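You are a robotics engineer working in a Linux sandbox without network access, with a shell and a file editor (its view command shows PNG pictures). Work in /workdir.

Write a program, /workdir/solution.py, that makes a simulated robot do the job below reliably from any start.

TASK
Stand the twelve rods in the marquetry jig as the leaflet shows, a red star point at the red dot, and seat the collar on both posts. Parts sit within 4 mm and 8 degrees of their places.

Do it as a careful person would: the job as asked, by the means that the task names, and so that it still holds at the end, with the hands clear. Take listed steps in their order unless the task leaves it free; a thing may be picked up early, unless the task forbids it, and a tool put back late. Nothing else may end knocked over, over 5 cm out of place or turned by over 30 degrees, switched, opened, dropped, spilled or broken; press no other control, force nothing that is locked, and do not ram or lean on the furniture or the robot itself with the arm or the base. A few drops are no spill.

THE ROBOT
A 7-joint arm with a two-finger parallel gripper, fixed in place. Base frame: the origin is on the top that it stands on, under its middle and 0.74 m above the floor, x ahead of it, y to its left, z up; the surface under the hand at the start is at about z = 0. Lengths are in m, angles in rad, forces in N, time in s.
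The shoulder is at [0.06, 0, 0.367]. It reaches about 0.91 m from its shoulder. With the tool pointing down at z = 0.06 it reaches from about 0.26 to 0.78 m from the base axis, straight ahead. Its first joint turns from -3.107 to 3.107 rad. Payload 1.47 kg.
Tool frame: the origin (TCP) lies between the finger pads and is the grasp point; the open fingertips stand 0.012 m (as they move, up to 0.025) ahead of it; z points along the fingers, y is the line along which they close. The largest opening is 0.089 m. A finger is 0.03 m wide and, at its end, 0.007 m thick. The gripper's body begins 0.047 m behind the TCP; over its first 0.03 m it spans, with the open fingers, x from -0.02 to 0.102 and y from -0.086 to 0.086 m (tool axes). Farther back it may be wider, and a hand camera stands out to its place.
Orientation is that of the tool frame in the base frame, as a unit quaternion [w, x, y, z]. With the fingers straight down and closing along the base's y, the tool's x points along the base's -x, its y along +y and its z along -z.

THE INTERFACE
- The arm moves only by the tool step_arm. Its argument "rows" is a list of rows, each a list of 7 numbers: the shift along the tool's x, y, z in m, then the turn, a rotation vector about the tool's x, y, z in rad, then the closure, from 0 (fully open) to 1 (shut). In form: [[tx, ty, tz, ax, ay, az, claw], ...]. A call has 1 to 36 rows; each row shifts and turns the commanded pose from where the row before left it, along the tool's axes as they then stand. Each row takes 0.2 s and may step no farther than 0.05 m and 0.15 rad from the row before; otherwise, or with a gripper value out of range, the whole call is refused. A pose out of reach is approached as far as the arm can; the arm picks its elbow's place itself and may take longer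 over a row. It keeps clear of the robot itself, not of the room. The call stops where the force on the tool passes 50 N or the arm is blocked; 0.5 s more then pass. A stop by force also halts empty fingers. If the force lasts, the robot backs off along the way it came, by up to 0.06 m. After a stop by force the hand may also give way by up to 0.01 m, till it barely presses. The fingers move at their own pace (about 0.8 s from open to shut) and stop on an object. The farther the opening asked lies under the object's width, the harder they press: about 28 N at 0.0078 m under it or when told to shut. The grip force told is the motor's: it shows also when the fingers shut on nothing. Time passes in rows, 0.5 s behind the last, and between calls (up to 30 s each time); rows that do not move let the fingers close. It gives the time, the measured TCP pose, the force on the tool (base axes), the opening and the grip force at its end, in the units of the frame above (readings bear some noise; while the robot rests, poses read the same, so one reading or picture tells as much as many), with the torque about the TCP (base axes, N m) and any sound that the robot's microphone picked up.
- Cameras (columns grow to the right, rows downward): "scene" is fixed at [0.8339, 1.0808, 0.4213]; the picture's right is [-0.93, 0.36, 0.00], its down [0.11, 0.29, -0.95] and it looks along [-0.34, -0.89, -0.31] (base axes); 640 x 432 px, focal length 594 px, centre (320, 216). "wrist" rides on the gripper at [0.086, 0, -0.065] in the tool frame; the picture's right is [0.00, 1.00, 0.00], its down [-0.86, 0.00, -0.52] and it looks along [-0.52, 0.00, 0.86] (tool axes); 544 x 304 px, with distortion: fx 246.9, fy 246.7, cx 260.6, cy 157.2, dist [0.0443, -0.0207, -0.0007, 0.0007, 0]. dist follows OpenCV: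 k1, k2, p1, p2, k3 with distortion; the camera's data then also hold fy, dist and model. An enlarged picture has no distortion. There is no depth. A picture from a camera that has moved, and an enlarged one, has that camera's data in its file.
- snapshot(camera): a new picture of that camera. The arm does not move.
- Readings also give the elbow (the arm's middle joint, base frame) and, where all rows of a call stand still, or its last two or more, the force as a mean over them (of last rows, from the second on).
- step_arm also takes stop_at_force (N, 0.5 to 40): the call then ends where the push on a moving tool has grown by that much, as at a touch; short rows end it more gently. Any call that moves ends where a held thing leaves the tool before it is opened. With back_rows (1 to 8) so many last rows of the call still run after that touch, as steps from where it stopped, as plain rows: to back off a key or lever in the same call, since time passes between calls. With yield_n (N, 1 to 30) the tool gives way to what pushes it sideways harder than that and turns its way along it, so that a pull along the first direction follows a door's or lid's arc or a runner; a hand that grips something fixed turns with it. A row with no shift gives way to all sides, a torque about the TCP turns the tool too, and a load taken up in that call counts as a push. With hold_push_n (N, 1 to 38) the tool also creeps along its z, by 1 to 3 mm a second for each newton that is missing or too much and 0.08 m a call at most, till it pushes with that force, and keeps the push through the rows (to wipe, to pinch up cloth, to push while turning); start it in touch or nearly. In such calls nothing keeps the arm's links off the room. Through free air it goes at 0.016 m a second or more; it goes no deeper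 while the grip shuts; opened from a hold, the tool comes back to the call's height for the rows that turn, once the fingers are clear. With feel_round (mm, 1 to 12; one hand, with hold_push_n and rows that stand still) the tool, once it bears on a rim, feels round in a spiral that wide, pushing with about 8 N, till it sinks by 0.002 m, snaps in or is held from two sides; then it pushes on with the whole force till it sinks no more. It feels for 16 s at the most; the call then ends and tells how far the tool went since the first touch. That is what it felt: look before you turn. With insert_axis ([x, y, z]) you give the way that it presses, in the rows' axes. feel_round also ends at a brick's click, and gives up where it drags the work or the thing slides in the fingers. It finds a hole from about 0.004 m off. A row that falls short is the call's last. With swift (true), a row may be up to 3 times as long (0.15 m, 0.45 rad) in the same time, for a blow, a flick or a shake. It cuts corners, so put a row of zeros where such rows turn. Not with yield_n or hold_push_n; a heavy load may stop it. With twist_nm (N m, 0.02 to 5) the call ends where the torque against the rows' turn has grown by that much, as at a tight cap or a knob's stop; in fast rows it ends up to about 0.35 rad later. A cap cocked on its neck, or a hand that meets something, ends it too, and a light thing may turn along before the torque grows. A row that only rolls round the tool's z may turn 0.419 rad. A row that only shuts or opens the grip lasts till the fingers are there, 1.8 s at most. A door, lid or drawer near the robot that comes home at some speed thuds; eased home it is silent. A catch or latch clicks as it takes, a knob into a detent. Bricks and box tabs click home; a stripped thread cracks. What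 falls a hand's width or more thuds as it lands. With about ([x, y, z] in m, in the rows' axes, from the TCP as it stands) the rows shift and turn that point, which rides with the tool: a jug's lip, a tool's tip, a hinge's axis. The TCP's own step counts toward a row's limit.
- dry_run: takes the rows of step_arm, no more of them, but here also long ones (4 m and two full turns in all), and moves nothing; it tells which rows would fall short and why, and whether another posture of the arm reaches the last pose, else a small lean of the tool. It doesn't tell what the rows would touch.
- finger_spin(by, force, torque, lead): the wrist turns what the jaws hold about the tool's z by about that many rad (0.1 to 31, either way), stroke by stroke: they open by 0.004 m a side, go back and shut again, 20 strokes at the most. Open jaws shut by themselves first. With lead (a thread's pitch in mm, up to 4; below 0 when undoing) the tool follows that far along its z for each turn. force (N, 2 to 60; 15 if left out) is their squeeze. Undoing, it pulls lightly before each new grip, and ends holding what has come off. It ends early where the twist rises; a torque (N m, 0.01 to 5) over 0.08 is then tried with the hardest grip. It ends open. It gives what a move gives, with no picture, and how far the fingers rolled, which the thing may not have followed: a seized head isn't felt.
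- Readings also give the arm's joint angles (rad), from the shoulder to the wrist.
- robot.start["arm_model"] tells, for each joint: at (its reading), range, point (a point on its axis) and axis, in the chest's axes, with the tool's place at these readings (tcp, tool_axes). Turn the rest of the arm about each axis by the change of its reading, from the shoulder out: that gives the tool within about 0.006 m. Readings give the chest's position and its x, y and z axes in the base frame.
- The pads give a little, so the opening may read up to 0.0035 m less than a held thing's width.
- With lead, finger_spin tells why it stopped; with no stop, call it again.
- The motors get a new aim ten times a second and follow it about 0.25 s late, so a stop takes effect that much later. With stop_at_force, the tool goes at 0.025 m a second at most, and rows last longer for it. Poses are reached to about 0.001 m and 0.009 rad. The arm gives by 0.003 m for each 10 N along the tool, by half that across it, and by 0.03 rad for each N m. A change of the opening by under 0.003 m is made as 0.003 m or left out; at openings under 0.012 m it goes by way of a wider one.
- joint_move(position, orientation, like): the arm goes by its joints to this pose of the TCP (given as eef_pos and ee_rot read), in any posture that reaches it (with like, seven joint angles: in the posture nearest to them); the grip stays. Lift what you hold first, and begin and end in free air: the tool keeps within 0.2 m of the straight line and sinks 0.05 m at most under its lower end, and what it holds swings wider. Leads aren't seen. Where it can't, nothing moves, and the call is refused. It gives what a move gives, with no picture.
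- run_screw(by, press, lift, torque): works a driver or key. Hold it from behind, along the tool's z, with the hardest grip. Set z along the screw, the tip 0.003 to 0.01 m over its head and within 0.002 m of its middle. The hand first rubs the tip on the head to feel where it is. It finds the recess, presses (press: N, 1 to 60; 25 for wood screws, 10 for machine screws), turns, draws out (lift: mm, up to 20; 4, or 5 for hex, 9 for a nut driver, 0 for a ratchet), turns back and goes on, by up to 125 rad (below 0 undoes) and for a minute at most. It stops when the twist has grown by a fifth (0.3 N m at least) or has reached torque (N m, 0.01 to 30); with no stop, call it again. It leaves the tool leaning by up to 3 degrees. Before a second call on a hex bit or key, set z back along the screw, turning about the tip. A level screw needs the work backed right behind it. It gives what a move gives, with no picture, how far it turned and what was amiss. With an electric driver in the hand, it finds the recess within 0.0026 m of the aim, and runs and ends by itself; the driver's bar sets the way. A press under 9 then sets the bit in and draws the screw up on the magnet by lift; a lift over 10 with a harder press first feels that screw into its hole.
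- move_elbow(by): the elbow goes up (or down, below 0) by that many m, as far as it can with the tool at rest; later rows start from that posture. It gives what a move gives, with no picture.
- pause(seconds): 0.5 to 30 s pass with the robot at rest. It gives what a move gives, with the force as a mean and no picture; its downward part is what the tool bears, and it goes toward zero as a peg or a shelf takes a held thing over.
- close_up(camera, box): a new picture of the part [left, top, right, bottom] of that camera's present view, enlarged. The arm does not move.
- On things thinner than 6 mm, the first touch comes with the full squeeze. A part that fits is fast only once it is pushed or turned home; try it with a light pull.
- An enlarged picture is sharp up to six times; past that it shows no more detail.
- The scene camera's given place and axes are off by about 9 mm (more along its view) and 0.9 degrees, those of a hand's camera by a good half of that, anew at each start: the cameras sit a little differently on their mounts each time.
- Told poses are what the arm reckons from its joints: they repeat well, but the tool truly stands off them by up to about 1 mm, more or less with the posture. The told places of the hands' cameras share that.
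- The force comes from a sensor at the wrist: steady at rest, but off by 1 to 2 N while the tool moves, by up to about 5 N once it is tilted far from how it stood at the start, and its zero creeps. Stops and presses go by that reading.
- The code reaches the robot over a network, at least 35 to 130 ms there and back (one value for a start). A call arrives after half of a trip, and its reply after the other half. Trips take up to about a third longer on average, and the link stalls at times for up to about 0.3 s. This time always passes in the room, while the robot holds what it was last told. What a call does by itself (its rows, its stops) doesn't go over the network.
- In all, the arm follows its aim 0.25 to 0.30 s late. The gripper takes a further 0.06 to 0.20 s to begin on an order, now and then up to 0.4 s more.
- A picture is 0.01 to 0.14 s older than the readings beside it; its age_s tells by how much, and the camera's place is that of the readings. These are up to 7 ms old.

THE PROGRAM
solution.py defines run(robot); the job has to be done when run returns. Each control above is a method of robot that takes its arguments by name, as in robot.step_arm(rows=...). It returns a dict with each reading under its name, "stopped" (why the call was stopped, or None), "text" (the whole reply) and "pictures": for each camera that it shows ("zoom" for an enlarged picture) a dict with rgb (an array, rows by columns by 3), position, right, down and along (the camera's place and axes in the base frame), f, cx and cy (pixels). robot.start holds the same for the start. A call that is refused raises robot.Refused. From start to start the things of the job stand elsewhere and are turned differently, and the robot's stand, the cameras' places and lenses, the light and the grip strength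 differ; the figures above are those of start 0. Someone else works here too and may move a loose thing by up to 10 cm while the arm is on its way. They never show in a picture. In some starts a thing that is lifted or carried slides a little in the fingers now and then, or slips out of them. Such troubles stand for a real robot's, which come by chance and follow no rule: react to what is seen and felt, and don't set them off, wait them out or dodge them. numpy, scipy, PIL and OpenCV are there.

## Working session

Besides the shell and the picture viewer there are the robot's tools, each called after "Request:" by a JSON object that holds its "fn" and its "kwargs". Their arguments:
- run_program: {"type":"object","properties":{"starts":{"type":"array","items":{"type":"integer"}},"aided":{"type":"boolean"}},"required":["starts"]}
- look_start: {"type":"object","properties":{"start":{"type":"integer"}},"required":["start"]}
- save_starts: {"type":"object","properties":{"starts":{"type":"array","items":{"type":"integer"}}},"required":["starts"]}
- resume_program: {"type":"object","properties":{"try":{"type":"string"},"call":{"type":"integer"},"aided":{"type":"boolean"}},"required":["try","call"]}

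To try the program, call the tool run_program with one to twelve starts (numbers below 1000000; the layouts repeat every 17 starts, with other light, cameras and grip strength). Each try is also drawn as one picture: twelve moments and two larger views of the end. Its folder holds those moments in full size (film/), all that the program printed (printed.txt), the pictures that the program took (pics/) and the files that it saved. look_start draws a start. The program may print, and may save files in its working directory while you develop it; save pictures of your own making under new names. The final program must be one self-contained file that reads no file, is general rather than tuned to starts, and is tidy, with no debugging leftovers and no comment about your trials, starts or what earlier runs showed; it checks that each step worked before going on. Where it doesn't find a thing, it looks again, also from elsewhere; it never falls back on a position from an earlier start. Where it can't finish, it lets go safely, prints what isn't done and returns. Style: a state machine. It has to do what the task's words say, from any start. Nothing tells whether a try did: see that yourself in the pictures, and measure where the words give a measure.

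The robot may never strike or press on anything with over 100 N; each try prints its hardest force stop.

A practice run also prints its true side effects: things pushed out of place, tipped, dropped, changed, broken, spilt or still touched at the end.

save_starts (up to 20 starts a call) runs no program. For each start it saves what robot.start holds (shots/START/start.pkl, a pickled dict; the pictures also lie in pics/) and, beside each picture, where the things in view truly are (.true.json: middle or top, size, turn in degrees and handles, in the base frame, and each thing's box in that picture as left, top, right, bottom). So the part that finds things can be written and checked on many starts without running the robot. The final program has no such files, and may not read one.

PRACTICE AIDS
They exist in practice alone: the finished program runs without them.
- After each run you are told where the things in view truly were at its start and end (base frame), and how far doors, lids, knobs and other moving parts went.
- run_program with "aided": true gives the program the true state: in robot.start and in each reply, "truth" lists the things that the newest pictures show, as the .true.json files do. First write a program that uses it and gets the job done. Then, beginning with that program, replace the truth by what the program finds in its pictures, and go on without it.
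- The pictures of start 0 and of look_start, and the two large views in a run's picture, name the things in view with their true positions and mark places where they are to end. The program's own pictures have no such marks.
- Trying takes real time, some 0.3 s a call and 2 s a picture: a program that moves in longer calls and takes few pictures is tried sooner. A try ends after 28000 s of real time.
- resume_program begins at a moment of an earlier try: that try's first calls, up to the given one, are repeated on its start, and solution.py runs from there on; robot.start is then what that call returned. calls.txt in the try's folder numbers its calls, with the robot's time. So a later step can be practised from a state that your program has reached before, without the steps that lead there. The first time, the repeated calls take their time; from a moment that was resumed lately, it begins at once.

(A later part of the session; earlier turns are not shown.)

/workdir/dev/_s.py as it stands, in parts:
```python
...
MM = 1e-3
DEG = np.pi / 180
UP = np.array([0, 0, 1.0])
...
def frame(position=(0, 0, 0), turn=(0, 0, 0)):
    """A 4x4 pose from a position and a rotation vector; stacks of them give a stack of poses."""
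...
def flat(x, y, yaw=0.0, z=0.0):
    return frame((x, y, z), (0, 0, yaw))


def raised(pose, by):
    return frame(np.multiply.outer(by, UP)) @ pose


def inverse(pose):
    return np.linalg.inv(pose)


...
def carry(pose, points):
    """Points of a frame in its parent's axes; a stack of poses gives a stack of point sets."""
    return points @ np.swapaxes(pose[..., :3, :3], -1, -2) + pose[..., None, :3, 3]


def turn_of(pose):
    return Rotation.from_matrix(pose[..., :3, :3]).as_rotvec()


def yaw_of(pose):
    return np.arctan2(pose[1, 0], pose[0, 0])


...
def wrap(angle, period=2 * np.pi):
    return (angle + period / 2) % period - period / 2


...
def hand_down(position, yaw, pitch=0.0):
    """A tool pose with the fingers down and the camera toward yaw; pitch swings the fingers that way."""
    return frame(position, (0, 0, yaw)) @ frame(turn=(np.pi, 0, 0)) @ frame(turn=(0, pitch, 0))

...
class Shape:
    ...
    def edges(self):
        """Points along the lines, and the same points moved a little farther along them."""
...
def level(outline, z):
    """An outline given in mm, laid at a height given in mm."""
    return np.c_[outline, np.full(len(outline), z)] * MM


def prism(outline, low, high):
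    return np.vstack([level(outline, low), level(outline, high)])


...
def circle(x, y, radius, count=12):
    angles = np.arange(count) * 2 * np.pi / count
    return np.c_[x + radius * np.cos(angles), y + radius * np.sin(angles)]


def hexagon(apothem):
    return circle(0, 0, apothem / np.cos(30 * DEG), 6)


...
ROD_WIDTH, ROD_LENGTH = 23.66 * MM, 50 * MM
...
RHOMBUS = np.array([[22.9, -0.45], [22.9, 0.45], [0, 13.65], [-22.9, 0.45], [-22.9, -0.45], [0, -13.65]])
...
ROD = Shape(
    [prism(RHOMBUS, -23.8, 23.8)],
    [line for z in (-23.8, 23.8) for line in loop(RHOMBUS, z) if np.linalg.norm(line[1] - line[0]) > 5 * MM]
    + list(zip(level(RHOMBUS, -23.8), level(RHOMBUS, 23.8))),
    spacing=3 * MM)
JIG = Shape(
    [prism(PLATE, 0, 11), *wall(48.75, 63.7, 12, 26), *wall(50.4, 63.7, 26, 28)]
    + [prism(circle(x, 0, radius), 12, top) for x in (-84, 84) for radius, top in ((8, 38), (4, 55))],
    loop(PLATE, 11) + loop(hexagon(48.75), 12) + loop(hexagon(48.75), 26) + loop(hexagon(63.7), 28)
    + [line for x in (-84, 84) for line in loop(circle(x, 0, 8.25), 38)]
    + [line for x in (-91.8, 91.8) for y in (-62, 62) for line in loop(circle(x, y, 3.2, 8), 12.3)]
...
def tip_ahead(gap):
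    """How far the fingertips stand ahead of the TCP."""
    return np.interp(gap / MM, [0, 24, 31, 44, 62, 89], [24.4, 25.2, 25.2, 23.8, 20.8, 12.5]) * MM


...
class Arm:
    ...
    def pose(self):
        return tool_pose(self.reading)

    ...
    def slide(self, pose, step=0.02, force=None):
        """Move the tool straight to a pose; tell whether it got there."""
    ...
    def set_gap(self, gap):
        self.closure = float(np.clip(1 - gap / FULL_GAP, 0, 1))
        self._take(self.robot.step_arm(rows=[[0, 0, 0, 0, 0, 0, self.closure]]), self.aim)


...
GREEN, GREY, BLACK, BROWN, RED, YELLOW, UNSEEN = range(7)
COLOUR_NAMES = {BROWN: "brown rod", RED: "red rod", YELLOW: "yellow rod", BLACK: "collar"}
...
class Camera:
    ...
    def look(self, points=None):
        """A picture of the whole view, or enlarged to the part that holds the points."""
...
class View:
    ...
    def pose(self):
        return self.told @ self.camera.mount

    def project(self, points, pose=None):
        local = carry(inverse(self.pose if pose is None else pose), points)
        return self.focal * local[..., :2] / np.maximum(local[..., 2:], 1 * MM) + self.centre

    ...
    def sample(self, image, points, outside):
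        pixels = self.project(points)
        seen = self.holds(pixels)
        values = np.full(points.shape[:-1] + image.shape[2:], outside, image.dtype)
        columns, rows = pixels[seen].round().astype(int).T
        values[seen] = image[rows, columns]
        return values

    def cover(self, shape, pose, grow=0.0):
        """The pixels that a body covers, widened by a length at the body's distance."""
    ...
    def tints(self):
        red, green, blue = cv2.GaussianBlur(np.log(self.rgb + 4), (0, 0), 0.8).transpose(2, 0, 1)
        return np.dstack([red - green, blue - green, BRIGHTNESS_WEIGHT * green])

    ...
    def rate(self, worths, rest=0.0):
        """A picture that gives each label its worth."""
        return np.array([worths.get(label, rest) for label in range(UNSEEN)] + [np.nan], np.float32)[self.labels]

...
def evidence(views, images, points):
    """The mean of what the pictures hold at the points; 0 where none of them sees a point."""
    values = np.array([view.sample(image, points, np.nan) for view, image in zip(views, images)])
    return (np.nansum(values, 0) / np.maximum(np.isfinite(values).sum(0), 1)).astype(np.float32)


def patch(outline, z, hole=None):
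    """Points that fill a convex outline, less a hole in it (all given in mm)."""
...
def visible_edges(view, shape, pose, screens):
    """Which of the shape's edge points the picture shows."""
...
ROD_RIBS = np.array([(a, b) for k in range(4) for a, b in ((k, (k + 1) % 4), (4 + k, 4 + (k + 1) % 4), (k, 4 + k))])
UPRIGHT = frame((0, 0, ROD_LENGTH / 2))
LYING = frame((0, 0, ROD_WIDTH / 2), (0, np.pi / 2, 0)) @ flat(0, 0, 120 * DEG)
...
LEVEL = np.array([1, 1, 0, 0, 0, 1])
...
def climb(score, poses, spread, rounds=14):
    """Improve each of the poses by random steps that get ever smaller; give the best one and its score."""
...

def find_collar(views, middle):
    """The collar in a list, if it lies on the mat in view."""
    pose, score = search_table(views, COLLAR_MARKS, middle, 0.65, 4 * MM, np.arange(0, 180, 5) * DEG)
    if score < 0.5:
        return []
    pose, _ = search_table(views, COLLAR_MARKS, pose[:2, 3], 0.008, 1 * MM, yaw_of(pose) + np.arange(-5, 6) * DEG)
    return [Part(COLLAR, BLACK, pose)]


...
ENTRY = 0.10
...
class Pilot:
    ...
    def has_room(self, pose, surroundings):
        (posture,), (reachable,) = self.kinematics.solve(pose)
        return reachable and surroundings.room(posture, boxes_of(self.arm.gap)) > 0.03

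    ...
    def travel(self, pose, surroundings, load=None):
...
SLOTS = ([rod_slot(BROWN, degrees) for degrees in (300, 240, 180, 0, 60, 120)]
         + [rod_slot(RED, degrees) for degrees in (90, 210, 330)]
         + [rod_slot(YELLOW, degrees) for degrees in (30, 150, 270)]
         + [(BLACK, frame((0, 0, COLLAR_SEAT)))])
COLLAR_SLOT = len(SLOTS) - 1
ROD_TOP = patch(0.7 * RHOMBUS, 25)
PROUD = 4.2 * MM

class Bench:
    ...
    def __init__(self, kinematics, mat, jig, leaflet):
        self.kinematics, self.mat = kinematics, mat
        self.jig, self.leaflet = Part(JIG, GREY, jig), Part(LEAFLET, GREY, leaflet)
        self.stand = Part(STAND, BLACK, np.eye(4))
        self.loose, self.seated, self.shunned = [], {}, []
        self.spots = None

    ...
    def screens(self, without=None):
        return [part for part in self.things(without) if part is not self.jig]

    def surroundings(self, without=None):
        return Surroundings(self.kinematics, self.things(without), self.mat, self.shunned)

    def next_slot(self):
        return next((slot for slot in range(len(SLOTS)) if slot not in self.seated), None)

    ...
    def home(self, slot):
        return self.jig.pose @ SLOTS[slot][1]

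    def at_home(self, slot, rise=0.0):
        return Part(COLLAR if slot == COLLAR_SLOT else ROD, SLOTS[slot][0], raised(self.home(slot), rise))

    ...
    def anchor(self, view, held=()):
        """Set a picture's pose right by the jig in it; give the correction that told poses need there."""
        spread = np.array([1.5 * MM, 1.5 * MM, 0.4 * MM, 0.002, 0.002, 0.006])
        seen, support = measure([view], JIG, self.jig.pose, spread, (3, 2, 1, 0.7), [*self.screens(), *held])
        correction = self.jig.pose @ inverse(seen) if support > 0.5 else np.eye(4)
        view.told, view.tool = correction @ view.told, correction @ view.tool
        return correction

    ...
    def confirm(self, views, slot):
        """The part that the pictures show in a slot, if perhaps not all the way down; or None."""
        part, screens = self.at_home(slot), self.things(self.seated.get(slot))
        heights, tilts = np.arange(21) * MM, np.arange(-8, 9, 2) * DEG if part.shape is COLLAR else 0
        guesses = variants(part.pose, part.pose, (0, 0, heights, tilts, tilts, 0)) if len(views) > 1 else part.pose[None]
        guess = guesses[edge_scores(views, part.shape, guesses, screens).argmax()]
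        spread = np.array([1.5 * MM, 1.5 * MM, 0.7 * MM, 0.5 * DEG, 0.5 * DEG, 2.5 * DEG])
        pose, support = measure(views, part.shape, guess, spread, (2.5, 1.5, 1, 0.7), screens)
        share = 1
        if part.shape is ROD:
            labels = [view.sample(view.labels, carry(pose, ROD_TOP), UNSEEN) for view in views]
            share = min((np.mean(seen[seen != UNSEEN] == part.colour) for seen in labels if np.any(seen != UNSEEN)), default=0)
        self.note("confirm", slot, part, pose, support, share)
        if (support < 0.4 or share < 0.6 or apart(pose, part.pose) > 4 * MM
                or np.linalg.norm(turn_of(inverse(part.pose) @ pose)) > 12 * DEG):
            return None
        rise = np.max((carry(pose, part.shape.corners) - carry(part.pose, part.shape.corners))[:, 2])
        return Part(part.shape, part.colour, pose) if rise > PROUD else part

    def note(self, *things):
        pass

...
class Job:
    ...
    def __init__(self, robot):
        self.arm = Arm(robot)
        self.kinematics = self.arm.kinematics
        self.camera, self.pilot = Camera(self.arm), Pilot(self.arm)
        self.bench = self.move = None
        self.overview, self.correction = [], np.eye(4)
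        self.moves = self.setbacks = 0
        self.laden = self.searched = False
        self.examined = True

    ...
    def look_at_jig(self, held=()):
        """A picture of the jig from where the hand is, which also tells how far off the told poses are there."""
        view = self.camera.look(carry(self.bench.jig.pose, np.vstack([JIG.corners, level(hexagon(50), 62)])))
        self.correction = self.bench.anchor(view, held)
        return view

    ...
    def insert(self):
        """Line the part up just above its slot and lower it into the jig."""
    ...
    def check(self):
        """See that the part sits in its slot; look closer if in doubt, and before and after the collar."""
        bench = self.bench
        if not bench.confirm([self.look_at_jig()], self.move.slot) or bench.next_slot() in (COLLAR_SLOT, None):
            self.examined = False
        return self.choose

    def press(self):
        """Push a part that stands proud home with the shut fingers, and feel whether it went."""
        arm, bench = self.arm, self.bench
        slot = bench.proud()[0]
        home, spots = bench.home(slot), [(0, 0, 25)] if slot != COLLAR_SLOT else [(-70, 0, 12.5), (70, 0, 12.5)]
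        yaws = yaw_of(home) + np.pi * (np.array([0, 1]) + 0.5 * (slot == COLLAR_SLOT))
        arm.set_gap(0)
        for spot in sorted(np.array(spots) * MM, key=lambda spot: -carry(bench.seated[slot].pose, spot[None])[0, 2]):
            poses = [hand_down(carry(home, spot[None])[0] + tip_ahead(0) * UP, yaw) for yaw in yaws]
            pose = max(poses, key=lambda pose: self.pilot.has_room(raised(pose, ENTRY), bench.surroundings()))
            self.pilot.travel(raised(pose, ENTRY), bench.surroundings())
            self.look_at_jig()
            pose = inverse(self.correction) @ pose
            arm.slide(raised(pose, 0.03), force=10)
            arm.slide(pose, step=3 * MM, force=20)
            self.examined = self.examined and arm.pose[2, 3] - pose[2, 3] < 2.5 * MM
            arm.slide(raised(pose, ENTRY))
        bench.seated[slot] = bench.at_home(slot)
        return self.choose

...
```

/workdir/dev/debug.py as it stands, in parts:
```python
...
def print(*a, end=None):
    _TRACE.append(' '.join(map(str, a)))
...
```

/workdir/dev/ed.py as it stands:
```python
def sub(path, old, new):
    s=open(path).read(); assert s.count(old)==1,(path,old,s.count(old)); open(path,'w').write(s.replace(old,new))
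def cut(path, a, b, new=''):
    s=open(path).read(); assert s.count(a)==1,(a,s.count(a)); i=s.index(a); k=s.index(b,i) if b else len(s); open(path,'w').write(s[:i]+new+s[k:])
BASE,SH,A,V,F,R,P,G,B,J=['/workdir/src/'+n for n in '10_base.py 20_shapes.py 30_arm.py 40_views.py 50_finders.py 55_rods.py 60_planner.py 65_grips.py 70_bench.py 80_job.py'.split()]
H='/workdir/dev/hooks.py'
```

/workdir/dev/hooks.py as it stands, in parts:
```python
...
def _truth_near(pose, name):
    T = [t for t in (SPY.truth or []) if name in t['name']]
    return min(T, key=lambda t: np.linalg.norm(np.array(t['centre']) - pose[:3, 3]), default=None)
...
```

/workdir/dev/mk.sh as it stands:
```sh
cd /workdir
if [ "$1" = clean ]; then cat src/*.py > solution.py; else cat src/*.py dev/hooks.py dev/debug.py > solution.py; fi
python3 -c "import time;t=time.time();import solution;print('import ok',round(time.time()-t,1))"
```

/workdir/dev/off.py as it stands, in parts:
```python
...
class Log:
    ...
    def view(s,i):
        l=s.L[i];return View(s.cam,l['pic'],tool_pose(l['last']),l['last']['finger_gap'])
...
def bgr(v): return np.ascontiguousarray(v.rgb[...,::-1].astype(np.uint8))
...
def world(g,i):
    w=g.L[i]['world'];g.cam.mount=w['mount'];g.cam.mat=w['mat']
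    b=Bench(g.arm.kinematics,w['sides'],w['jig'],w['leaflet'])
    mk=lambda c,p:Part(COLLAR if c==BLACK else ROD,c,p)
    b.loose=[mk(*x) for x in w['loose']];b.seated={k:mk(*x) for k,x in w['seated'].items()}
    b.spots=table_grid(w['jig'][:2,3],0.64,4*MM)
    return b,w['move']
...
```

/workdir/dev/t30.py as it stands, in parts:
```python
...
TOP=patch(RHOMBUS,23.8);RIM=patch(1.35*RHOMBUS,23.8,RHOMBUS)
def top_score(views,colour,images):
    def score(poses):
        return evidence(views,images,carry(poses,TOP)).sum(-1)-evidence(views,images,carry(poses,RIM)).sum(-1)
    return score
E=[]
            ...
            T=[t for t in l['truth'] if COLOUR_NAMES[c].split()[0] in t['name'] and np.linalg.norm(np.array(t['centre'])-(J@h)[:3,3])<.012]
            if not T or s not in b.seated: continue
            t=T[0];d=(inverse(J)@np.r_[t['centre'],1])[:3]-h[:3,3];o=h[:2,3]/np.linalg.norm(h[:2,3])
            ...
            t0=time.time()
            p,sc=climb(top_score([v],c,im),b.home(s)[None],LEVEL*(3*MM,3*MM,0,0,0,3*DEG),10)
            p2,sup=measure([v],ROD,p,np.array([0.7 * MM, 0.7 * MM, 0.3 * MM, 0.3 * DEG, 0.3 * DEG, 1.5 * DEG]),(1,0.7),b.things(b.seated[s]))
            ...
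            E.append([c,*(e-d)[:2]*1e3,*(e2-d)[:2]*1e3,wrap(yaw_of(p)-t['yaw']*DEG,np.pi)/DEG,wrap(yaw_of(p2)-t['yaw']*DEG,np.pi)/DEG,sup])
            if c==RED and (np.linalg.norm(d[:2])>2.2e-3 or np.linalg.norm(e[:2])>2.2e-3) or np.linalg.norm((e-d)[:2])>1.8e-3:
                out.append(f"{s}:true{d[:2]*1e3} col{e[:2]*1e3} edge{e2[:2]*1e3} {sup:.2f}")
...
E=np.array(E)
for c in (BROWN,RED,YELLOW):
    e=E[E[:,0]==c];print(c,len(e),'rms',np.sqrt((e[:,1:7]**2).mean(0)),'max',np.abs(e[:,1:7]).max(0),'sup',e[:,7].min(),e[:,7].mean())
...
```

```bash
cd /workdir/dev && python3 - <<'E'
s=open('t30.py').read()
s=s.replace("""def top_score(views,colour,images):
    def score(poses):
        return evidence(views,images,carry(poses,TOP)).sum(-1)-evidence(views,images,carry(poses,RIM)).sum(-1)
    return score""","""def top_score(view,part,seated):
    image=cv2.GaussianBlur(view.rate({part.colour:1}),(0,0),1.5)
    alike=np.any([view.cover(ROD,o.pose) for o in seated if o.colour==part.colour],axis=0)
    rim=RIM[~view.sample(alike,carry(part.pose,RIM),True)]
    def score(poses):
        return evidence([view],[image],carry(poses,TOP)).sum(-1)-evidence([view],[image],carry(poses,rim)).sum(-1)
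    return score""").replace("top_score([v],c,im)","top_score(v,b.seated[s],b.seated.values())").replace("or np.linalg.norm((e-d)[:2])>1.8e-3","or c==RED and np.linalg.norm((e-d)[:2])>1.8e-3")
open('t30.py','w').write(s)
E
python3 t30.py 024_start4 024_start3 024_start13 021_start1 021_start6 021_start10 2>&1 | cut -c1-150 | tail -50
```

```text
024_start4 [-1.408 -0.923]
  91 7:true[ 5.633 -0.566] col[ 4.433 -0.555] edge[ 5.203 -0.344] 0.71
  98 7:true[3.512 0.14 ] col[ 2.319 -0.476] edge[ 3.385 -0.38 ] 0.93
  109 6:true[0.168 1.254] col[0.565 2.173] edge[0.221 1.42 ] 0.77
     7:true[3.512 0.14 ] col[ 4.049 -0.627] edge[ 3.602 -0.21 ] 0.95
  118 6:true[0.168 1.254] col[-0.259  2.577] edge[-0.691  2.813] 0.88
     7:true[ 4.219 -0.567] col[2.214 0.163] edge[2.658 0.314] 0.64
024_start3 [-0.175  0.122]
  73 6:true[ 0.286 -0.092] col[-1.413  0.681] edge[-0.79   0.456] 0.80
  94 6:true[ 0.286 -0.092] col[0.316 2.461] edge[0.536 2.575] 0.86
  103 6:true[ 0.286 -0.092] col[-0.25   1.708] edge[-0.843  1.864] 0.72
     7:true[-1.268 -0.534] col[-2.594 -1.141] edge[-2.614 -0.714] 0.85
024_start13 [-0.248 -0.362]
  66 6:true[-0.867 -0.793] col[0.831 0.289] edge[0.451 0.013] 0.61
  73 6:true[ 1.131 -1.798] col[-1.098  0.35 ] edge[-0.744 -0.265] 0.62
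     7:true[1.056 3.626] col[-0.152  2.771] edge[-0.245  2.838] 0.79
  80 7:true[1.056 3.626] col[0.844 1.708] edge[1.19  2.009] 0.67
     8:true[ 1.046 -0.476] col[ 1.44  -1.762] edge[ 1.151 -1.341] 0.73
  87 7:true[1.056 3.626] col[1.481 2.359] edge[1.196 2.866] 0.74
     8:true[ 0.046 -0.473] col[ 2.105 -1.176] edge[ 2.258 -1.063] 0.72
  94 6:true[0.138 1.205] col[-0.716  2.431] edge[-1.021  1.97 ] 0.70
  103 7:true[1.051 1.626] col[-0.411 -0.828] edge[-0.125 -0.557] 0.62
021_start1 [0.256 0.703]
  78 6:true[-0.158  0.874] col[0.484 2.493] edge[0.752 2.606] 0.62
  103 7:true[ 1.779 -0.244] col[ 2.008 -1.301] edge[ 1.597 -0.946] 0.35
  110 6:true[-0.158  0.874] col[-0.099  3.884] edge[-0.089  4.276] 0.92
  119 6:true[-0.158  0.874] col[-0.59   2.229] edge[-0.953  2.252] 0.65
     7:true[-1.049 -0.246] col[-1.931 -1.11 ] edge[-1.397 -1.197] 0.69
021_start6 [-0.114 -0.096]
  75 6:true[-0.008  1.498] col[-1.08   1.957] edge[-0.691  2.195] 0.76
     7:true[ 1.083 -0.176] col[-0.878  0.568] edge[-0.942  0.256] 0.82
  89 6:true[-0.008  1.498] col[0.811 2.206] edge[0.485 2.159] 0.64
  98 6:true[-0.008  1.498] col[0.345 3.149] edge[0.615 2.652] 0.80
021_start10 [-0.251  0.137]
  88 8:true[-1.048  1.418] col[ 0.915 -0.759] edge[ 0.48 -0.04] 0.65
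  95 6:true[-1.094 -0.983] col[0.357 0.893] edge[0.414 0.963] 0.67
3 246 rms [2.507 2.358 2.496 2.372 1.507 1.228] max [22.822 19.815 23.269 20.042  6.004  5.869] sup 0.3181818181818182 0.8104688169554276
4 87 rms [1.012 1.079 0.89  1.03  1.692 1.378] max [2.229 3.01  2.212 3.402 5.846 5.182] sup 0.35185185185185186 0.7343861045823844
5 33 rms [0.91  0.874 0.844 0.96  1.537 1.001] max [1.78  1.714 2.242 1.923 5.527 4.227] sup 0.5925925925925926 0.8813887855998714
0.03360700607299805
```

```bash
cd /workdir/dev && cat > t31.py <<'E'
from off import *
ims=[]
for run,i in (('021_start1',110),('024_start3',94),('021_start6',98),('024_start13',73)):
    g=Log(run);b,m=world(g,i);v=g.view(i);C=b.anchor(v)
    print(run,C[:3,3]*1e3,turn_of(C)*1e3, v.pose[:3,3]-b.jig.pose[:3,3])
    for t in g.L[i]['truth']:
        if 'red' in t['name'] : print('  ',{k:t[k] for k in t if k not in('box',)})
    im=bgr(v);im=(255*(im/255.)**0.7).astype(np.uint8)
    for s,p in b.seated.items():
        if s<12:
            cv2.polylines(im,[(v.project(carry(p.pose,level(RHOMBUS,23.8)))*8).round().astype(np.int32)],True,(255,0,0),1,cv2.LINE_AA,3)
    c=v.project(carry(b.jig.pose,np.array([[0,0,.062]])))[0].astype(int)
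    ims.append(cv2.resize(np.pad(im,((200,200),(200,200),(0,0)))[c[1]+70:c[1]+330,c[0]+70:c[0]+330],(640,640),interpolation=cv2.INTER_CUBIC))
cv2.imwrite('z.png',np.vstack([np.hstack(ims[:2]),np.hstack(ims[2:])]))
E
python3 t31.py | cut -c1-220
```

```text
021_start1 [ 0.288 -0.099 -0.15 ] [-0.113 -0.041  0.235] [ 0.061 -0.034  0.251]
   {'name': 'red marquetry rod', 'centre': [0.417, 0.078, 0.037], 'size': [0.045, 0.027, 0.05], 'yaw': -45.0, 'tilt': 0, 'foot_top_z': [0.012, 0.062]}
   {'name': 'red marquetry rod', 'centre': [0.457, 0.067, 0.037], 'size': [0.045, 0.027, 0.05], 'yaw': 15.0, 'tilt': 0, 'foot_top_z': [0.012, 0.062]}
   {'name': 'red marquetry rod', 'centre': [0.43, 0.037, 0.037], 'size': [0.045, 0.027, 0.05], 'yaw': 75.0, 'tilt': 0, 'foot_top_z': [0.012, 0.062]}
024_start3 [ 0.368  0.399 -0.096] [ 0.46   0.267 -0.436] [ 0.062 -0.033  0.241]
   {'name': 'red marquetry rod', 'centre': [0.458, 0.136, 0.037], 'size': [0.045, 0.027, 0.05], 'yaw': 16.0, 'tilt': 0, 'foot_top_z': [0.012, 0.062]}
   {'name': 'red marquetry rod', 'centre': [0.418, 0.148, 0.037], 'size': [0.045, 0.027, 0.05], 'yaw': 137.0, 'tilt': 0, 'foot_top_z': [0.012, 0.062]}
   {'name': 'red marquetry rod', 'centre': [0.429, 0.107, 0.037], 'size': [0.045, 0.027, 0.05], 'yaw': -108.0, 'tilt': 0, 'foot_top_z': [0.012, 0.062]}
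021_start6 [-0.122  0.351 -0.597] [-0.485 -0.447 -0.662] [-0.023  0.065  0.229]
   {'name': 'red marquetry rod', 'centre': [0.48, -0.172, 0.037], 'size': [0.045, 0.027, 0.05], 'yaw': 150.0, 'tilt': 0, 'foot_top_z': [0.012, 0.062]}
   {'name': 'red marquetry rod', 'centre': [0.5, -0.211, 0.037], 'size': [0.045, 0.027, 0.05], 'yaw': 90.0, 'tilt': 0, 'foot_top_z': [0.012, 0.062]}
   {'name': 'red marquetry rod', 'centre': [0.52, -0.173, 0.037], 'size': [0.045, 0.027, 0.05], 'yaw': 29.0, 'tilt': 0, 'foot_top_z': [0.012, 0.062]}
024_start13 [ 0.115  0.001 -0.105] [ 0.169 -0.02  -0.37 ] [ 0.066 -0.006  0.241]
   {'name': 'red marquetry rod', 'centre': [0.33, -0.274, 0.037], 'size': [0.045, 0.027, 0.05], 'yaw': 29.0, 'tilt': 0, 'foot_top_z': [0.012, 0.062]}
   {'name': 'red marquetry rod', 'centre': [0.572, -0.398, 0.025], 'size': [0.045, 0.027, 0.05], 'yaw': -168.0, 'tilt': 0, 'foot_top_z': [0.0, 0.05]}
   {'name': 'red marquetry rod', 'centre': [0.351, -0.243, 0.037], 'size': [0.045, 0.027, 0.05], 'yaw': -84.0, 'tilt': 0, 'foot_top_z': [0.012, 0.062]}
```

View /workdir/dev/z.png

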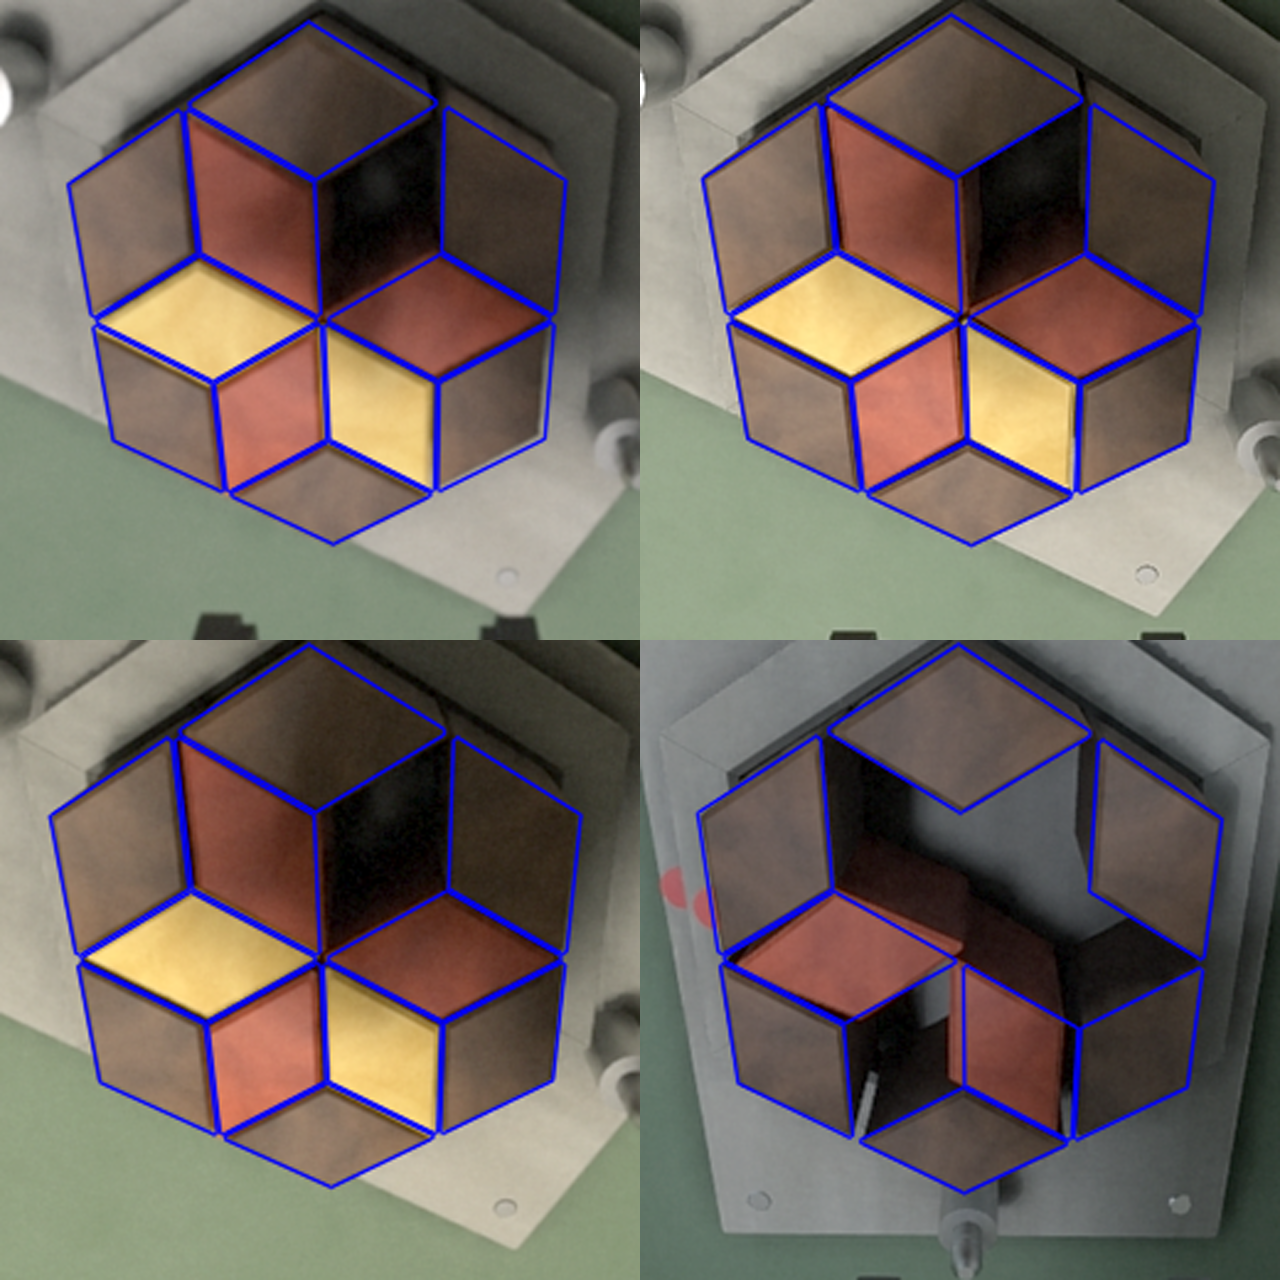

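```bash
cd /workdir/dev && python3 - <<'E'
s=open('t30.py').read()
s=s.replace("""    image=cv2.GaussianBlur(view.rate({part.colour:1}),(0,0),1.5)
""","""    redness=view.tints[...,0]
    red,brown=(np.nanmedian([view.sample(redness,carry(o.pose,ROD_TOP),np.nan) for o in seated if o.colour==c]) for c in (RED,BROWN))
    image=cv2.GaussianBlur(np.float32(redness>(red+brown)/2),(0,0),1.5)
""").replace("if not T or s not in b.seated: continue","if not T or s not in b.seated or c!=RED: continue").replace("for c in (BROWN,RED,YELLOW):","for c in (RED,):")
open('t30.py','w').write(s)
E
python3 t30.py 024_start4 024_start3 024_start13 021_start1 021_start6 021_start10 2>&1 | cut -c1-150 | tail -50
```

```text
024_start4 [-1.408 -0.923]
  91 7:true[ 5.633 -0.566] col[ 4.433 -0.555] edge[ 5.203 -0.344] 0.71
  98 7:true[3.512 0.14 ] col[ 2.319 -0.476] edge[ 3.385 -0.38 ] 0.93
  109 7:true[3.512 0.14 ] col[ 4.014 -0.664] edge[ 3.625 -0.173] 0.96
  118 6:true[0.168 1.254] col[-0.242  2.503] edge[-0.773  2.737] 0.88
     7:true[ 4.219 -0.567] col[1.717 0.339] edge[1.987 0.3  ] 0.65
024_start3 [-0.175  0.122]
  73 6:true[ 0.286 -0.092] col[-1.413  0.681] edge[-0.79   0.456] 0.80
  94 6:true[ 0.286 -0.092] col[-0.138  2.251] edge[0.101 2.001] 0.60
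  103 7:true[-1.268 -0.534] col[-2.15  -1.416] edge[-1.992 -0.745] 0.85
024_start13 [-0.248 -0.362]
  66 6:true[-0.867 -0.793] col[0.908 0.137] edge[ 0.439 -0.126] 0.75
  73 6:true[ 1.131 -1.798] col[-1.106  0.324] edge[-0.738 -0.24 ] 0.61
     7:true[1.056 3.626] col[0.478 2.775] edge[1.504 2.967] 0.86
  80 7:true[1.056 3.626] col[1.192 2.189] edge[1.586 2.946] 0.93
  87 7:true[1.056 3.626] col[1.339 2.437] edge[0.969 2.926] 0.78
  103 7:true[1.051 1.626] col[-0.467 -0.356] edge[-0.099 -0.525] 0.84
021_start1 [0.256 0.703]
  78 6:true[-0.158  0.874] col[0.484 2.493] edge[0.752 2.606] 0.62
  103 7:true[ 1.779 -0.244] col[ 2.117 -1.183] edge[ 1.829 -0.716] 0.40
  110 6:true[-0.158  0.874] col[-0.162  3.22 ] edge[-0.067  4.209] 0.90
     7:true[ 1.073 -0.952] col[0.927 0.983] edge[0.675 1.195] 0.48
021_start6 [-0.114 -0.096]
  68 6:true[-0.008  1.498] col[0.714 2.404] edge[0.554 2.64 ] 0.56
  75 6:true[-0.008  1.498] col[-1.1    1.982] edge[-0.78   2.319] 0.79
     7:true[ 1.083 -0.176] col[-0.878  0.568] edge[-0.942  0.256] 0.82
  98 6:true[-0.008  1.498] col[0.026 2.557] edge[0.226 1.894] 0.86
     7:true[ 1.083 -0.176] col[-0.11  1.21] edge[0.25  1.345] 0.67
021_start10 [-0.251  0.137]
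  88 8:true[-1.048  1.418] col[ 0.614 -0.283] edge[0.213 0.199] 0.72
  95 6:true[-1.094 -0.983] col[0.351 0.434] edge[0.347 0.262] 0.47
  102 6:true[-0.095  0.018] col[-0.416  1.901] edge[-0.292  2.133] 0.72
4 87 rms [0.943 0.998 0.81  0.979 1.63  1.487] max [2.502 2.346 2.266 3.335 6.405 7.113] sup 0.39655172413793105 0.7567675423519389
0.03076457977294922
```

```bash
cd /workdir/dev && cat > t31.py <<'E'
from off import *
TOP=patch(RHOMBUS,23.8);RIM=patch(1.35*RHOMBUS,23.8,RHOMBUS)
ims=[]
for run,i,s in (('021_start1',110,6),('024_start4',118,7),('024_start13',73,6)):
    g=Log(run);b,m=world(g,i);view=v=g.view(i);C=b.anchor(v)
    part=b.at_home(s);seated=b.seated.values()
    redness=view.tints[...,0]
    red,brown=(np.nanmedian([view.sample(redness,carry(o.pose,ROD_TOP),np.nan) for o in seated if o.colour==c]) for c in (RED,BROWN))
    image=cv2.GaussianBlur(np.float32(redness>(red+brown)/2),(0,0),1.5)
    alike=np.any([view.cover(ROD,o.pose) for o in seated if o.colour==part.colour],axis=0)
    rim=RIM[~view.sample(alike,carry(part.pose,RIM),True)]
    score=lambda poses: evidence([view],[image],carry(poses,TOP)).sum(-1)-evidence([view],[image],carry(poses,rim)).sum(-1)
    p,sc=climb(score,b.home(s)[None],LEVEL*(3*MM,3*MM,0,0,0,3*DEG),10);print(red,brown,sc,score(b.home(s)[None]),len(TOP),len(rim),(inverse(b.jig.pose)@p-SLOTS[s][1])[:3,3]*1e3)
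    c=v.project(carry(part.pose,np.array([[0,0,.025]])))[0].astype(int)
    for k,im in enumerate(((255*(bgr(v)/255.)**0.6).astype(np.uint8),cv2.cvtColor(np.uint8(image*200),cv2.COLOR_GRAY2BGR))):
        im=cv2.resize(np.pad(im,((200,200),(200,200),(0,0)))[c[1]+140:c[1]+260,c[0]+140:c[0]+260],(480,480),interpolation=cv2.INTER_CUBIC)
        f=lambda P:((v.project(P)-c+60+.5)*4-.5)
        if k:
            for q,col in ((part.pose,(255,0,0)),(p,(0,0,255))): cv2.polylines(im,[(f(carry(q,level(RHOMBUS,23.8)))*8).round().astype(np.int32)],True,col,1,cv2.LINE_AA,3)
            for q in f(carry(p,rim)): cv2.circle(im,tuple(q.astype(int).tolist()),2,(0,255,0),-1)
        ims.append(im)
cv2.imwrite('z.png',np.vstack([np.hstack(ims[::2]),np.hstack(ims[1::2])]))
E
python3 t31.py | cut -c1-220
```

```text
0.7520714 0.2348895 152.03912 [130.309] 163 83 [-0.162  3.22   0.   ]
0.7634783 0.23458052 149.83551 [142.795] 163 66 [1.717 0.339 0.   ]
0.7412683 0.18781805 146.8412 [138.977] 163 74 [-1.106  0.324  0.   ]
```

View /workdir/dev/z.png

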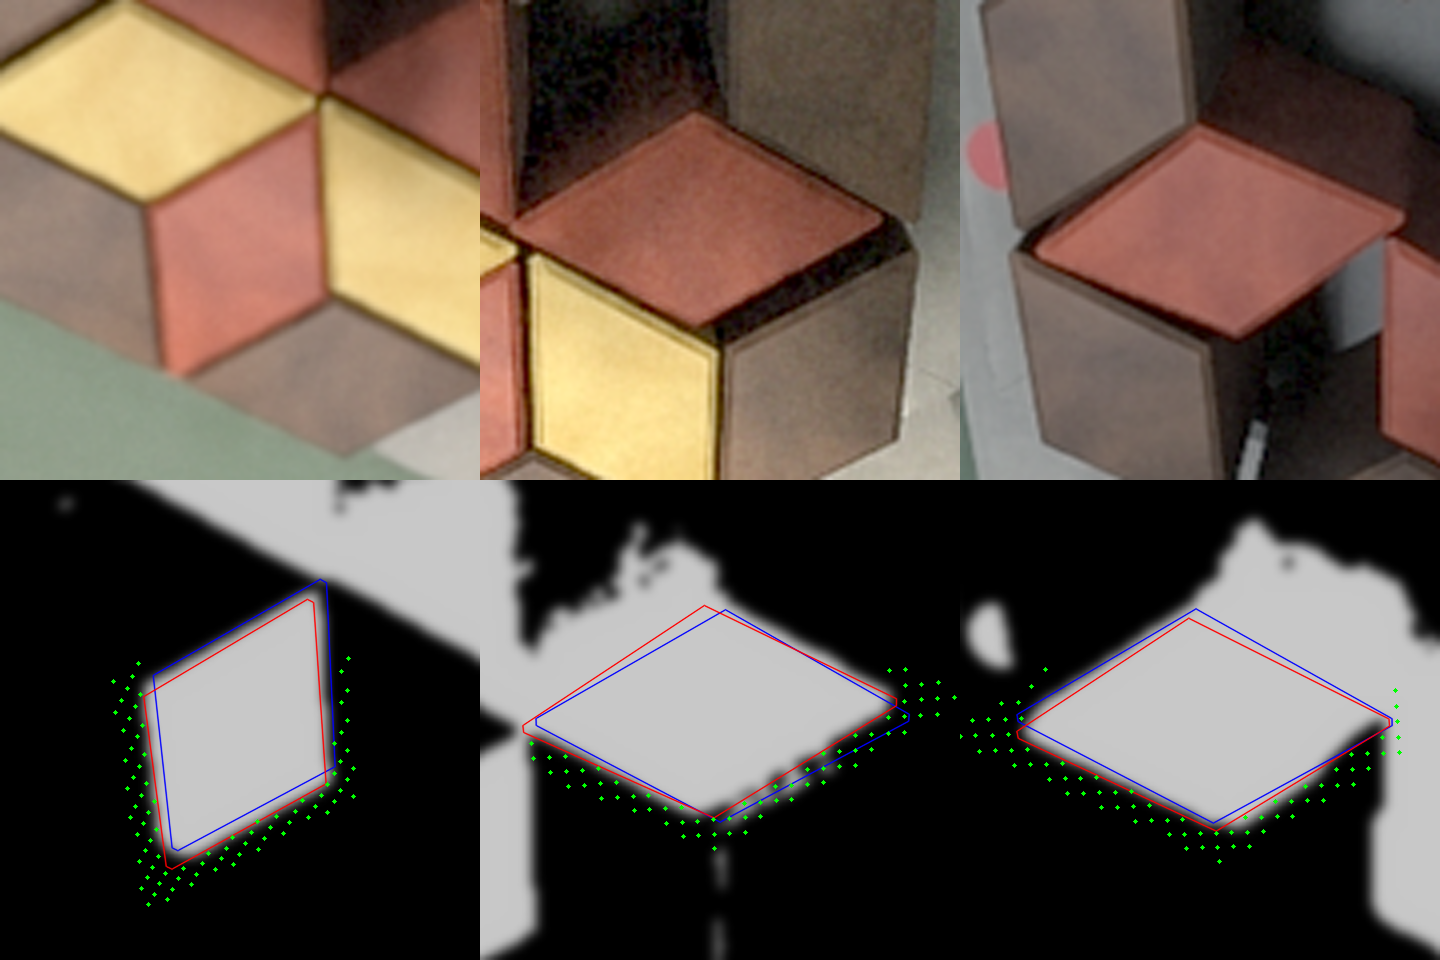

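```bash
cd /workdir/dev && cat > t31.py <<'E'
from off import *
ims=[]
for run,i in (('021_start1',110),('024_start3',94)):
    g=Log(run);b,m=world(g,i);view=v=g.view(i);C=b.anchor(v)
    im=(255*(bgr(v)/255.)**0.6).astype(np.uint8);K=1.7
    im=cv2.resize(im,None,fx=K,fy=K,interpolation=cv2.INTER_CUBIC)
    f=lambda P:((v.project(P)+.5)*K-.5)
    for t in g.L[i]['truth']:
        if 'rod' in t['name']:
            q=flat(*t['centre'][:2],t['yaw']*DEG,t['centre'][2])
            cv2.polylines(im,[(f(carry(q,level(RHOMBUS,23.8)))*8).round().astype(np.int32)],True,(255,0,0),1,cv2.LINE_AA,3)
    ch=visible_edges(v,JIG,b.jig.pose,b.screens())
    for q in f(carry(b.jig.pose,JIG.edges[0][ch])): cv2.circle(im,tuple(q.round().astype(int).tolist()),2,(0,255,0),-1)
    ims.append(im[:515,:920]);print(v.focal,v.centre,v.size,g.L[i]['pic'].get('age_s'),g.cam.mount[:3,3]*1e3,turn_of(g.cam.mount)*1e3)
cv2.imwrite('z.png',np.vstack(ims))
E
python3 t31.py | cut -c1-220
```

```text
386.9 [284.  243.2] [544 307] 0.023 [  4.405   3.295 -10.518] [ 13.322 -10.178  -6.832]
378.6 [285.2 238.2] [544 307] 0.05 [ 3.76  -1.129 -2.249] [10.486 -3.595 -0.692]
```

View /workdir/dev/z.png

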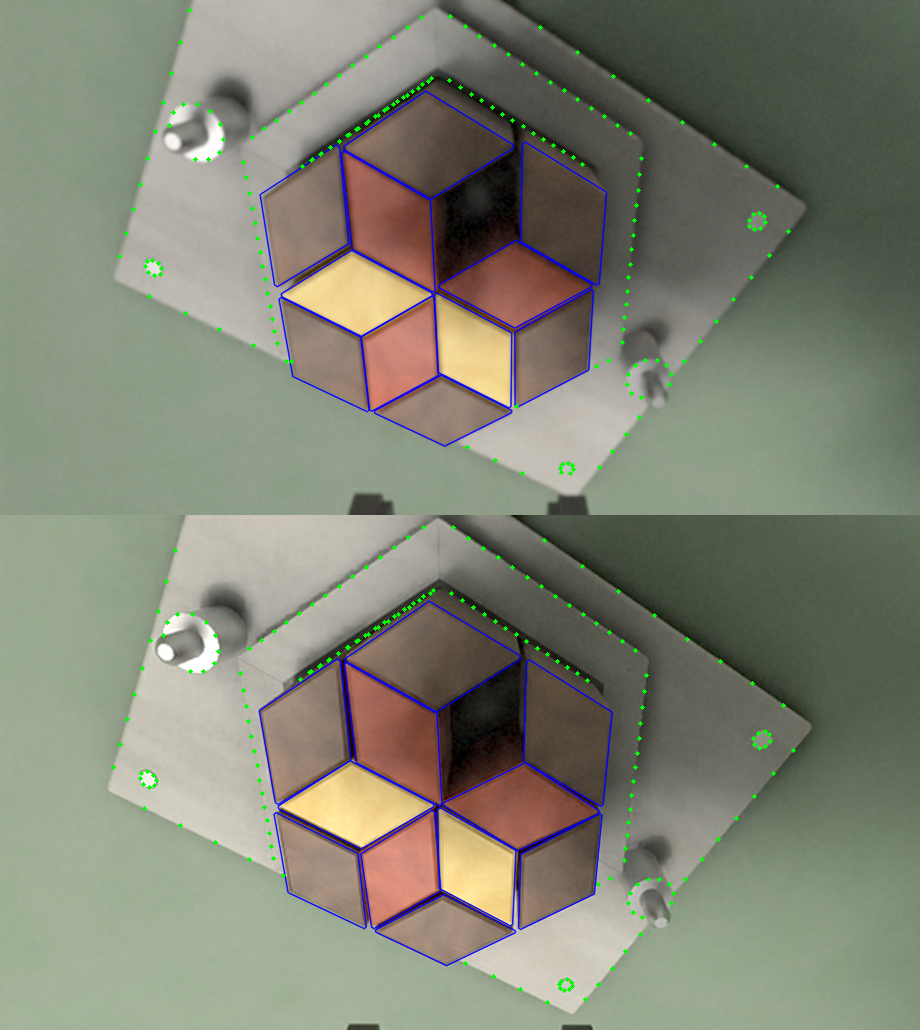

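```bash
cd /workdir/dev && python3 - <<'E'
s=open('t30.py').read()
a=s.index("    redness=view.tints");b=s.index("    alike=")
s=s[:a]+"""    excess=cv2.GaussianBlur(view.rgb[...,0]-KK*view.rgb[...,1],(0,0),0.8)
    red=np.nanmedian(view.sample(excess,carry(part.pose,ROD_TOP),np.nan))
    brown=np.nanmedian([view.sample(excess,carry(o.pose,ROD_TOP),np.nan) for o in seated if o.colour==BROWN])
    image=np.clip((excess-max(brown,0)*0)/red*3-1,0,1)
"""+s[b:]
s=s.replace("E=[]","E=[];import os;KK=float(os.environ['KK'])").replace("b.seated[s],b.seated.values())","b.at_home(s),[b.at_home(k) for k in b.seated])")
open('t30.py','w').write(s)
E
for k in 1.1 1.3; do KK=$k python3 t30.py 024_start4 024_start3 024_start13 021_start1 021_start6 021_start10 2>&1 | cut -c1-150 | tail -32; done
```

```text
024_start4 [-1.408 -0.923]
  91 7:true[ 5.633 -0.566] col[6.213 0.312] edge[ 6.016 -0.204] 0.90
  98 7:true[3.512 0.14 ] col[ 3.687 -0.017] edge[ 3.649 -0.256] 0.92
  109 7:true[3.512 0.14 ] col[ 3.56 -0.14] edge[ 3.6   -0.158] 0.96
  118 7:true[ 4.219 -0.567] col[4.346 0.384] edge[ 3.987 -0.095] 0.98
024_start3 [-0.175  0.122]
024_start13 [-0.248 -0.362]
  73 7:true[1.056 3.626] col[1.674 3.307] edge[1.602 3.017] 0.87
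  80 7:true[1.056 3.626] col[1.841 3.287] edge[1.607 2.999] 0.93
  87 7:true[1.056 3.626] col[0.863 3.078] edge[0.802 2.951] 0.86
021_start1 [0.256 0.703]
  78 6:true[-0.158  0.874] col[-0.05   2.419] edge[-0.044  1.215] 0.79
  110 6:true[-0.158  0.874] col[-0.056  2.702] edge[-0.94  2.7 ] 0.87
021_start6 [-0.114 -0.096]
  68 6:true[-0.008  1.498] col[0.223 2.489] edge[0.027 1.577] 0.78
  98 6:true[-0.008  1.498] col[0.084 2.271] edge[0.288 1.851] 0.87
021_start10 [-0.251  0.137]
4 87 rms [0.379 0.583 0.347 0.492 0.844 0.666] max [0.838 1.828 0.782 1.826 2.393 3.156] sup 0.5172413793103449 0.8592432035210618
0.03061056137084961
024_start4 [-1.408 -0.923]
  91 7:true[ 5.633 -0.566] col[ 6.295 -0.114] edge[ 6.015 -0.213] 0.90
  98 7:true[3.512 0.14 ] col[ 3.687 -0.017] edge[ 3.649 -0.256] 0.92
  109 7:true[3.512 0.14 ] col[3.622 0.13 ] edge[ 3.607 -0.153] 0.96
  118 7:true[ 4.219 -0.567] col[4.164 0.358] edge[ 3.973 -0.1  ] 0.96
024_start3 [-0.175  0.122]
024_start13 [-0.248 -0.362]
  73 7:true[1.056 3.626] col[1.711 3.263] edge[1.599 3.023] 0.87
  80 7:true[1.056 3.626] col[1.819 3.275] edge[1.61  2.999] 0.93
  87 7:true[1.056 3.626] col[0.891 2.934] edge[0.801 2.942] 0.86
021_start1 [0.256 0.703]
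  78 6:true[-0.158  0.874] col[-0.156  2.262] edge[-0.068  1.127] 0.82
  110 6:true[-0.158  0.874] col[-0.071  2.532] edge[-0.863  2.578] 0.77
021_start6 [-0.114 -0.096]
  68 6:true[-0.008  1.498] col[0.281 2.571] edge[0.063 1.598] 0.78
021_start10 [-0.251  0.137]
4 87 rms [0.404 0.586 0.367 0.537 0.911 0.604] max [0.836 1.658 1.233 1.704 2.121 2.146] sup 0.4915254237288136 0.8545992658401751
0.0315556526184082
```

```bash
cd /workdir && python3 - <<'E'
import sys;sys.path.insert(0,'dev')
from ed import *
sub(R,'''def find_collar(''','''def find_red_top(view, rod, others):
    """The pose of a red rod that stands among others, from its top face."""
    excess = cv2.GaussianBlur(view.rgb[..., 0] - 1.3 * view.rgb[..., 1], (0, 0), 0.8)
    full = np.median(view.sample(excess, carry(rod.pose, ROD_TOP), 0))
    red = np.clip(3 * excess / max(full, 1) - 1, 0, 1)
    sides = np.any([view.cover(ROD, part.pose) for part in [rod, *others] if part.colour == RED], axis=0)
    rim = ROD_RIM[~view.sample(sides, carry(rod.pose, ROD_RIM), True)]
    return climb(lambda poses: view.sample(red, carry(poses, ROD_TOP), 0).sum(1) - view.sample(red, carry(poses, rim), 0).sum(1),
                 rod.pose[None], LEVEL * (3 * MM, 3 * MM, 0, 0, 0, 3 * DEG))[0]


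def find_collar(''')
sub(R,"UPRIGHT = frame","ROD_TOP, ROD_RIM = patch(RHOMBUS, 23.8), patch(1.35 * RHOMBUS, 23.8, RHOMBUS)\nUPRIGHT = frame")
sub(B,"ROD_TOP = patch(0.7 * RHOMBUS, 25)\nPROUD = 4.2 * MM","PROUD, ADRIFT = 4.2 * MM, 1.3 * MM")
sub(B,"carry(pose, ROD_TOP), UNSEEN)","carry(pose, ROD_TOP * (0.7, 0.7, 1)), UNSEEN)")
sub(B,"self.loose, self.seated, self.shunned = [], {}, []","self.loose, self.seated, self.adrift, self.shunned = [], {}, {}, []")
sub(B,'''    def note(self''','''    def watch_reds(self, view):
        """Note the red rods that stand too far inward to leave room for the rods still to come."""
        self.adrift = {}
        for slot, part in self.seated.items():
            if part.colour == RED and self.next_slot() not in (COLLAR_SLOT, None):
                pose = find_red_top(view, part, self.seated.values())
                if (inverse(self.home(slot)) @ pose)[0, 3] < -ADRIFT:
                    self.adrift[slot] = pose

    def note(self''')
sub(J,'''    def press(self):''','''    def nudge(self):
        """Draw a red rod back into its corner, with an edge of the shut fingertips on its top."""
        arm, bench = self.arm, self.bench
        slot, seen = next(iter(bench.adrift.items()))
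        self.nudges += 1
        on_rod = [hand_down((-12 * MM, 0, ROD_LENGTH / 2), yaw, side * 6 * DEG) @ frame((side * 15 * MM, 0, -tip_ahead(0)))
                  for yaw, side in ((0, 1), (np.pi, -1))]
        touch = max(on_rod, key=lambda pose: self.pilot.has_room(raised(seen @ pose, ENTRY), bench.surroundings()))
        arm.set_gap(0)
        self.pilot.travel(raised(seen @ touch, ENTRY), bench.surroundings())
        self.look_at_jig()
        pose = inverse(self.correction) @ seen @ touch
        if arm.slide(raised(pose, 4 * MM), force=8):
            arm.slide(raised(pose, -3 * MM), step=1 * MM, force=3)
            self.note("touch", (arm.pose[2, 3] - pose[2, 3]) * 1e3, arm.force)
            shift = (bench.home(slot) - seen)[:3, 3] + 0.5 * MM * bench.home(slot)[:3, 0]
            arm.slide(frame(shift - 1 * MM * UP) @ arm.aim, step=1 * MM)
            self.note("drawn", shift * 1e3, arm.force)
            arm.slide(raised(arm.aim, 3 * MM), step=1 * MM)
        arm.slide(raised(pose, ENTRY))
        bench.watch_reds(self.look_at_jig())
        return self.choose

    def press(self):''')
sub(J,'''        if not bench.confirm([self.look_at_jig()], self.move.slot) or bench.next_slot() in (COLLAR_SLOT, None):
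            self.examined = False
''','''        view = self.look_at_jig()
        bench.watch_reds(view)
        if bench.next_slot() in (COLLAR_SLOT, None) or not bench.confirm([view], self.move.slot):
            self.examined = False
''')
sub(J,"self.moves = self.setbacks = 0","self.moves = self.nudges = self.setbacks = 0")
E
sh dev/mk.sh; cat > dev/x2.py <<'E'
def show(j, tag=''):
    j.camera.look(carry(j.bench.jig.pose, prism(hexagon(52), 40, 75)))
    J = j.bench.jig.pose.copy()
    P = [t['centre'] for t in SPY.truth if 'brown' in t['name'] and np.linalg.norm(np.array(t['centre'])[:2] - J[:2, 3]) < .05]
    if not hasattr(j, 'J0'): j.J0 = np.mean(P, 0)[:2]
    J[:2, 3] = j.J0
    out = []
    for s, (c, h) in enumerate(SLOTS[:12]):
        t = _truth_near(J @ h, COLOUR_NAMES[c].split()[0])
        if t is None: continue
        d = (inverse(J) @ np.r_[t['centre'], 1])[:3] - h[:3, 3]
        if np.linalg.norm(d[:2]) > 0.01: continue
        o = h[:2, 3] / np.linalg.norm(h[:2, 3])
        out.append(f"{s}:({d[:2] @ o * 1e3:.1f},{(d[1] * o[0] - d[0] * o[1]) * 1e3:.1f}|{wrap(t['yaw'] * DEG - yaw_of(J @ h), np.pi) / DEG:.0f},{t['tilt']})")
    print(tag, ' '.join(out))
def experiment(j):
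    b = j.bench
    b.watch_reds(j.look_at_jig()); show(j, 'before')
    for k in range(3):
        print({s: ((inverse(b.home(s)) @ p)[:2, 3] * 1e3).round(1) for s, p in b.adrift.items()})
        if not b.adrift: break
        j.nudge(); show(j, 'after')
E
python3 dev/mkres.py 024_start4 91 dev/x2.py
```

```text
import ok 0.7
resume at call 396 396:look_at_jig/check/run
```

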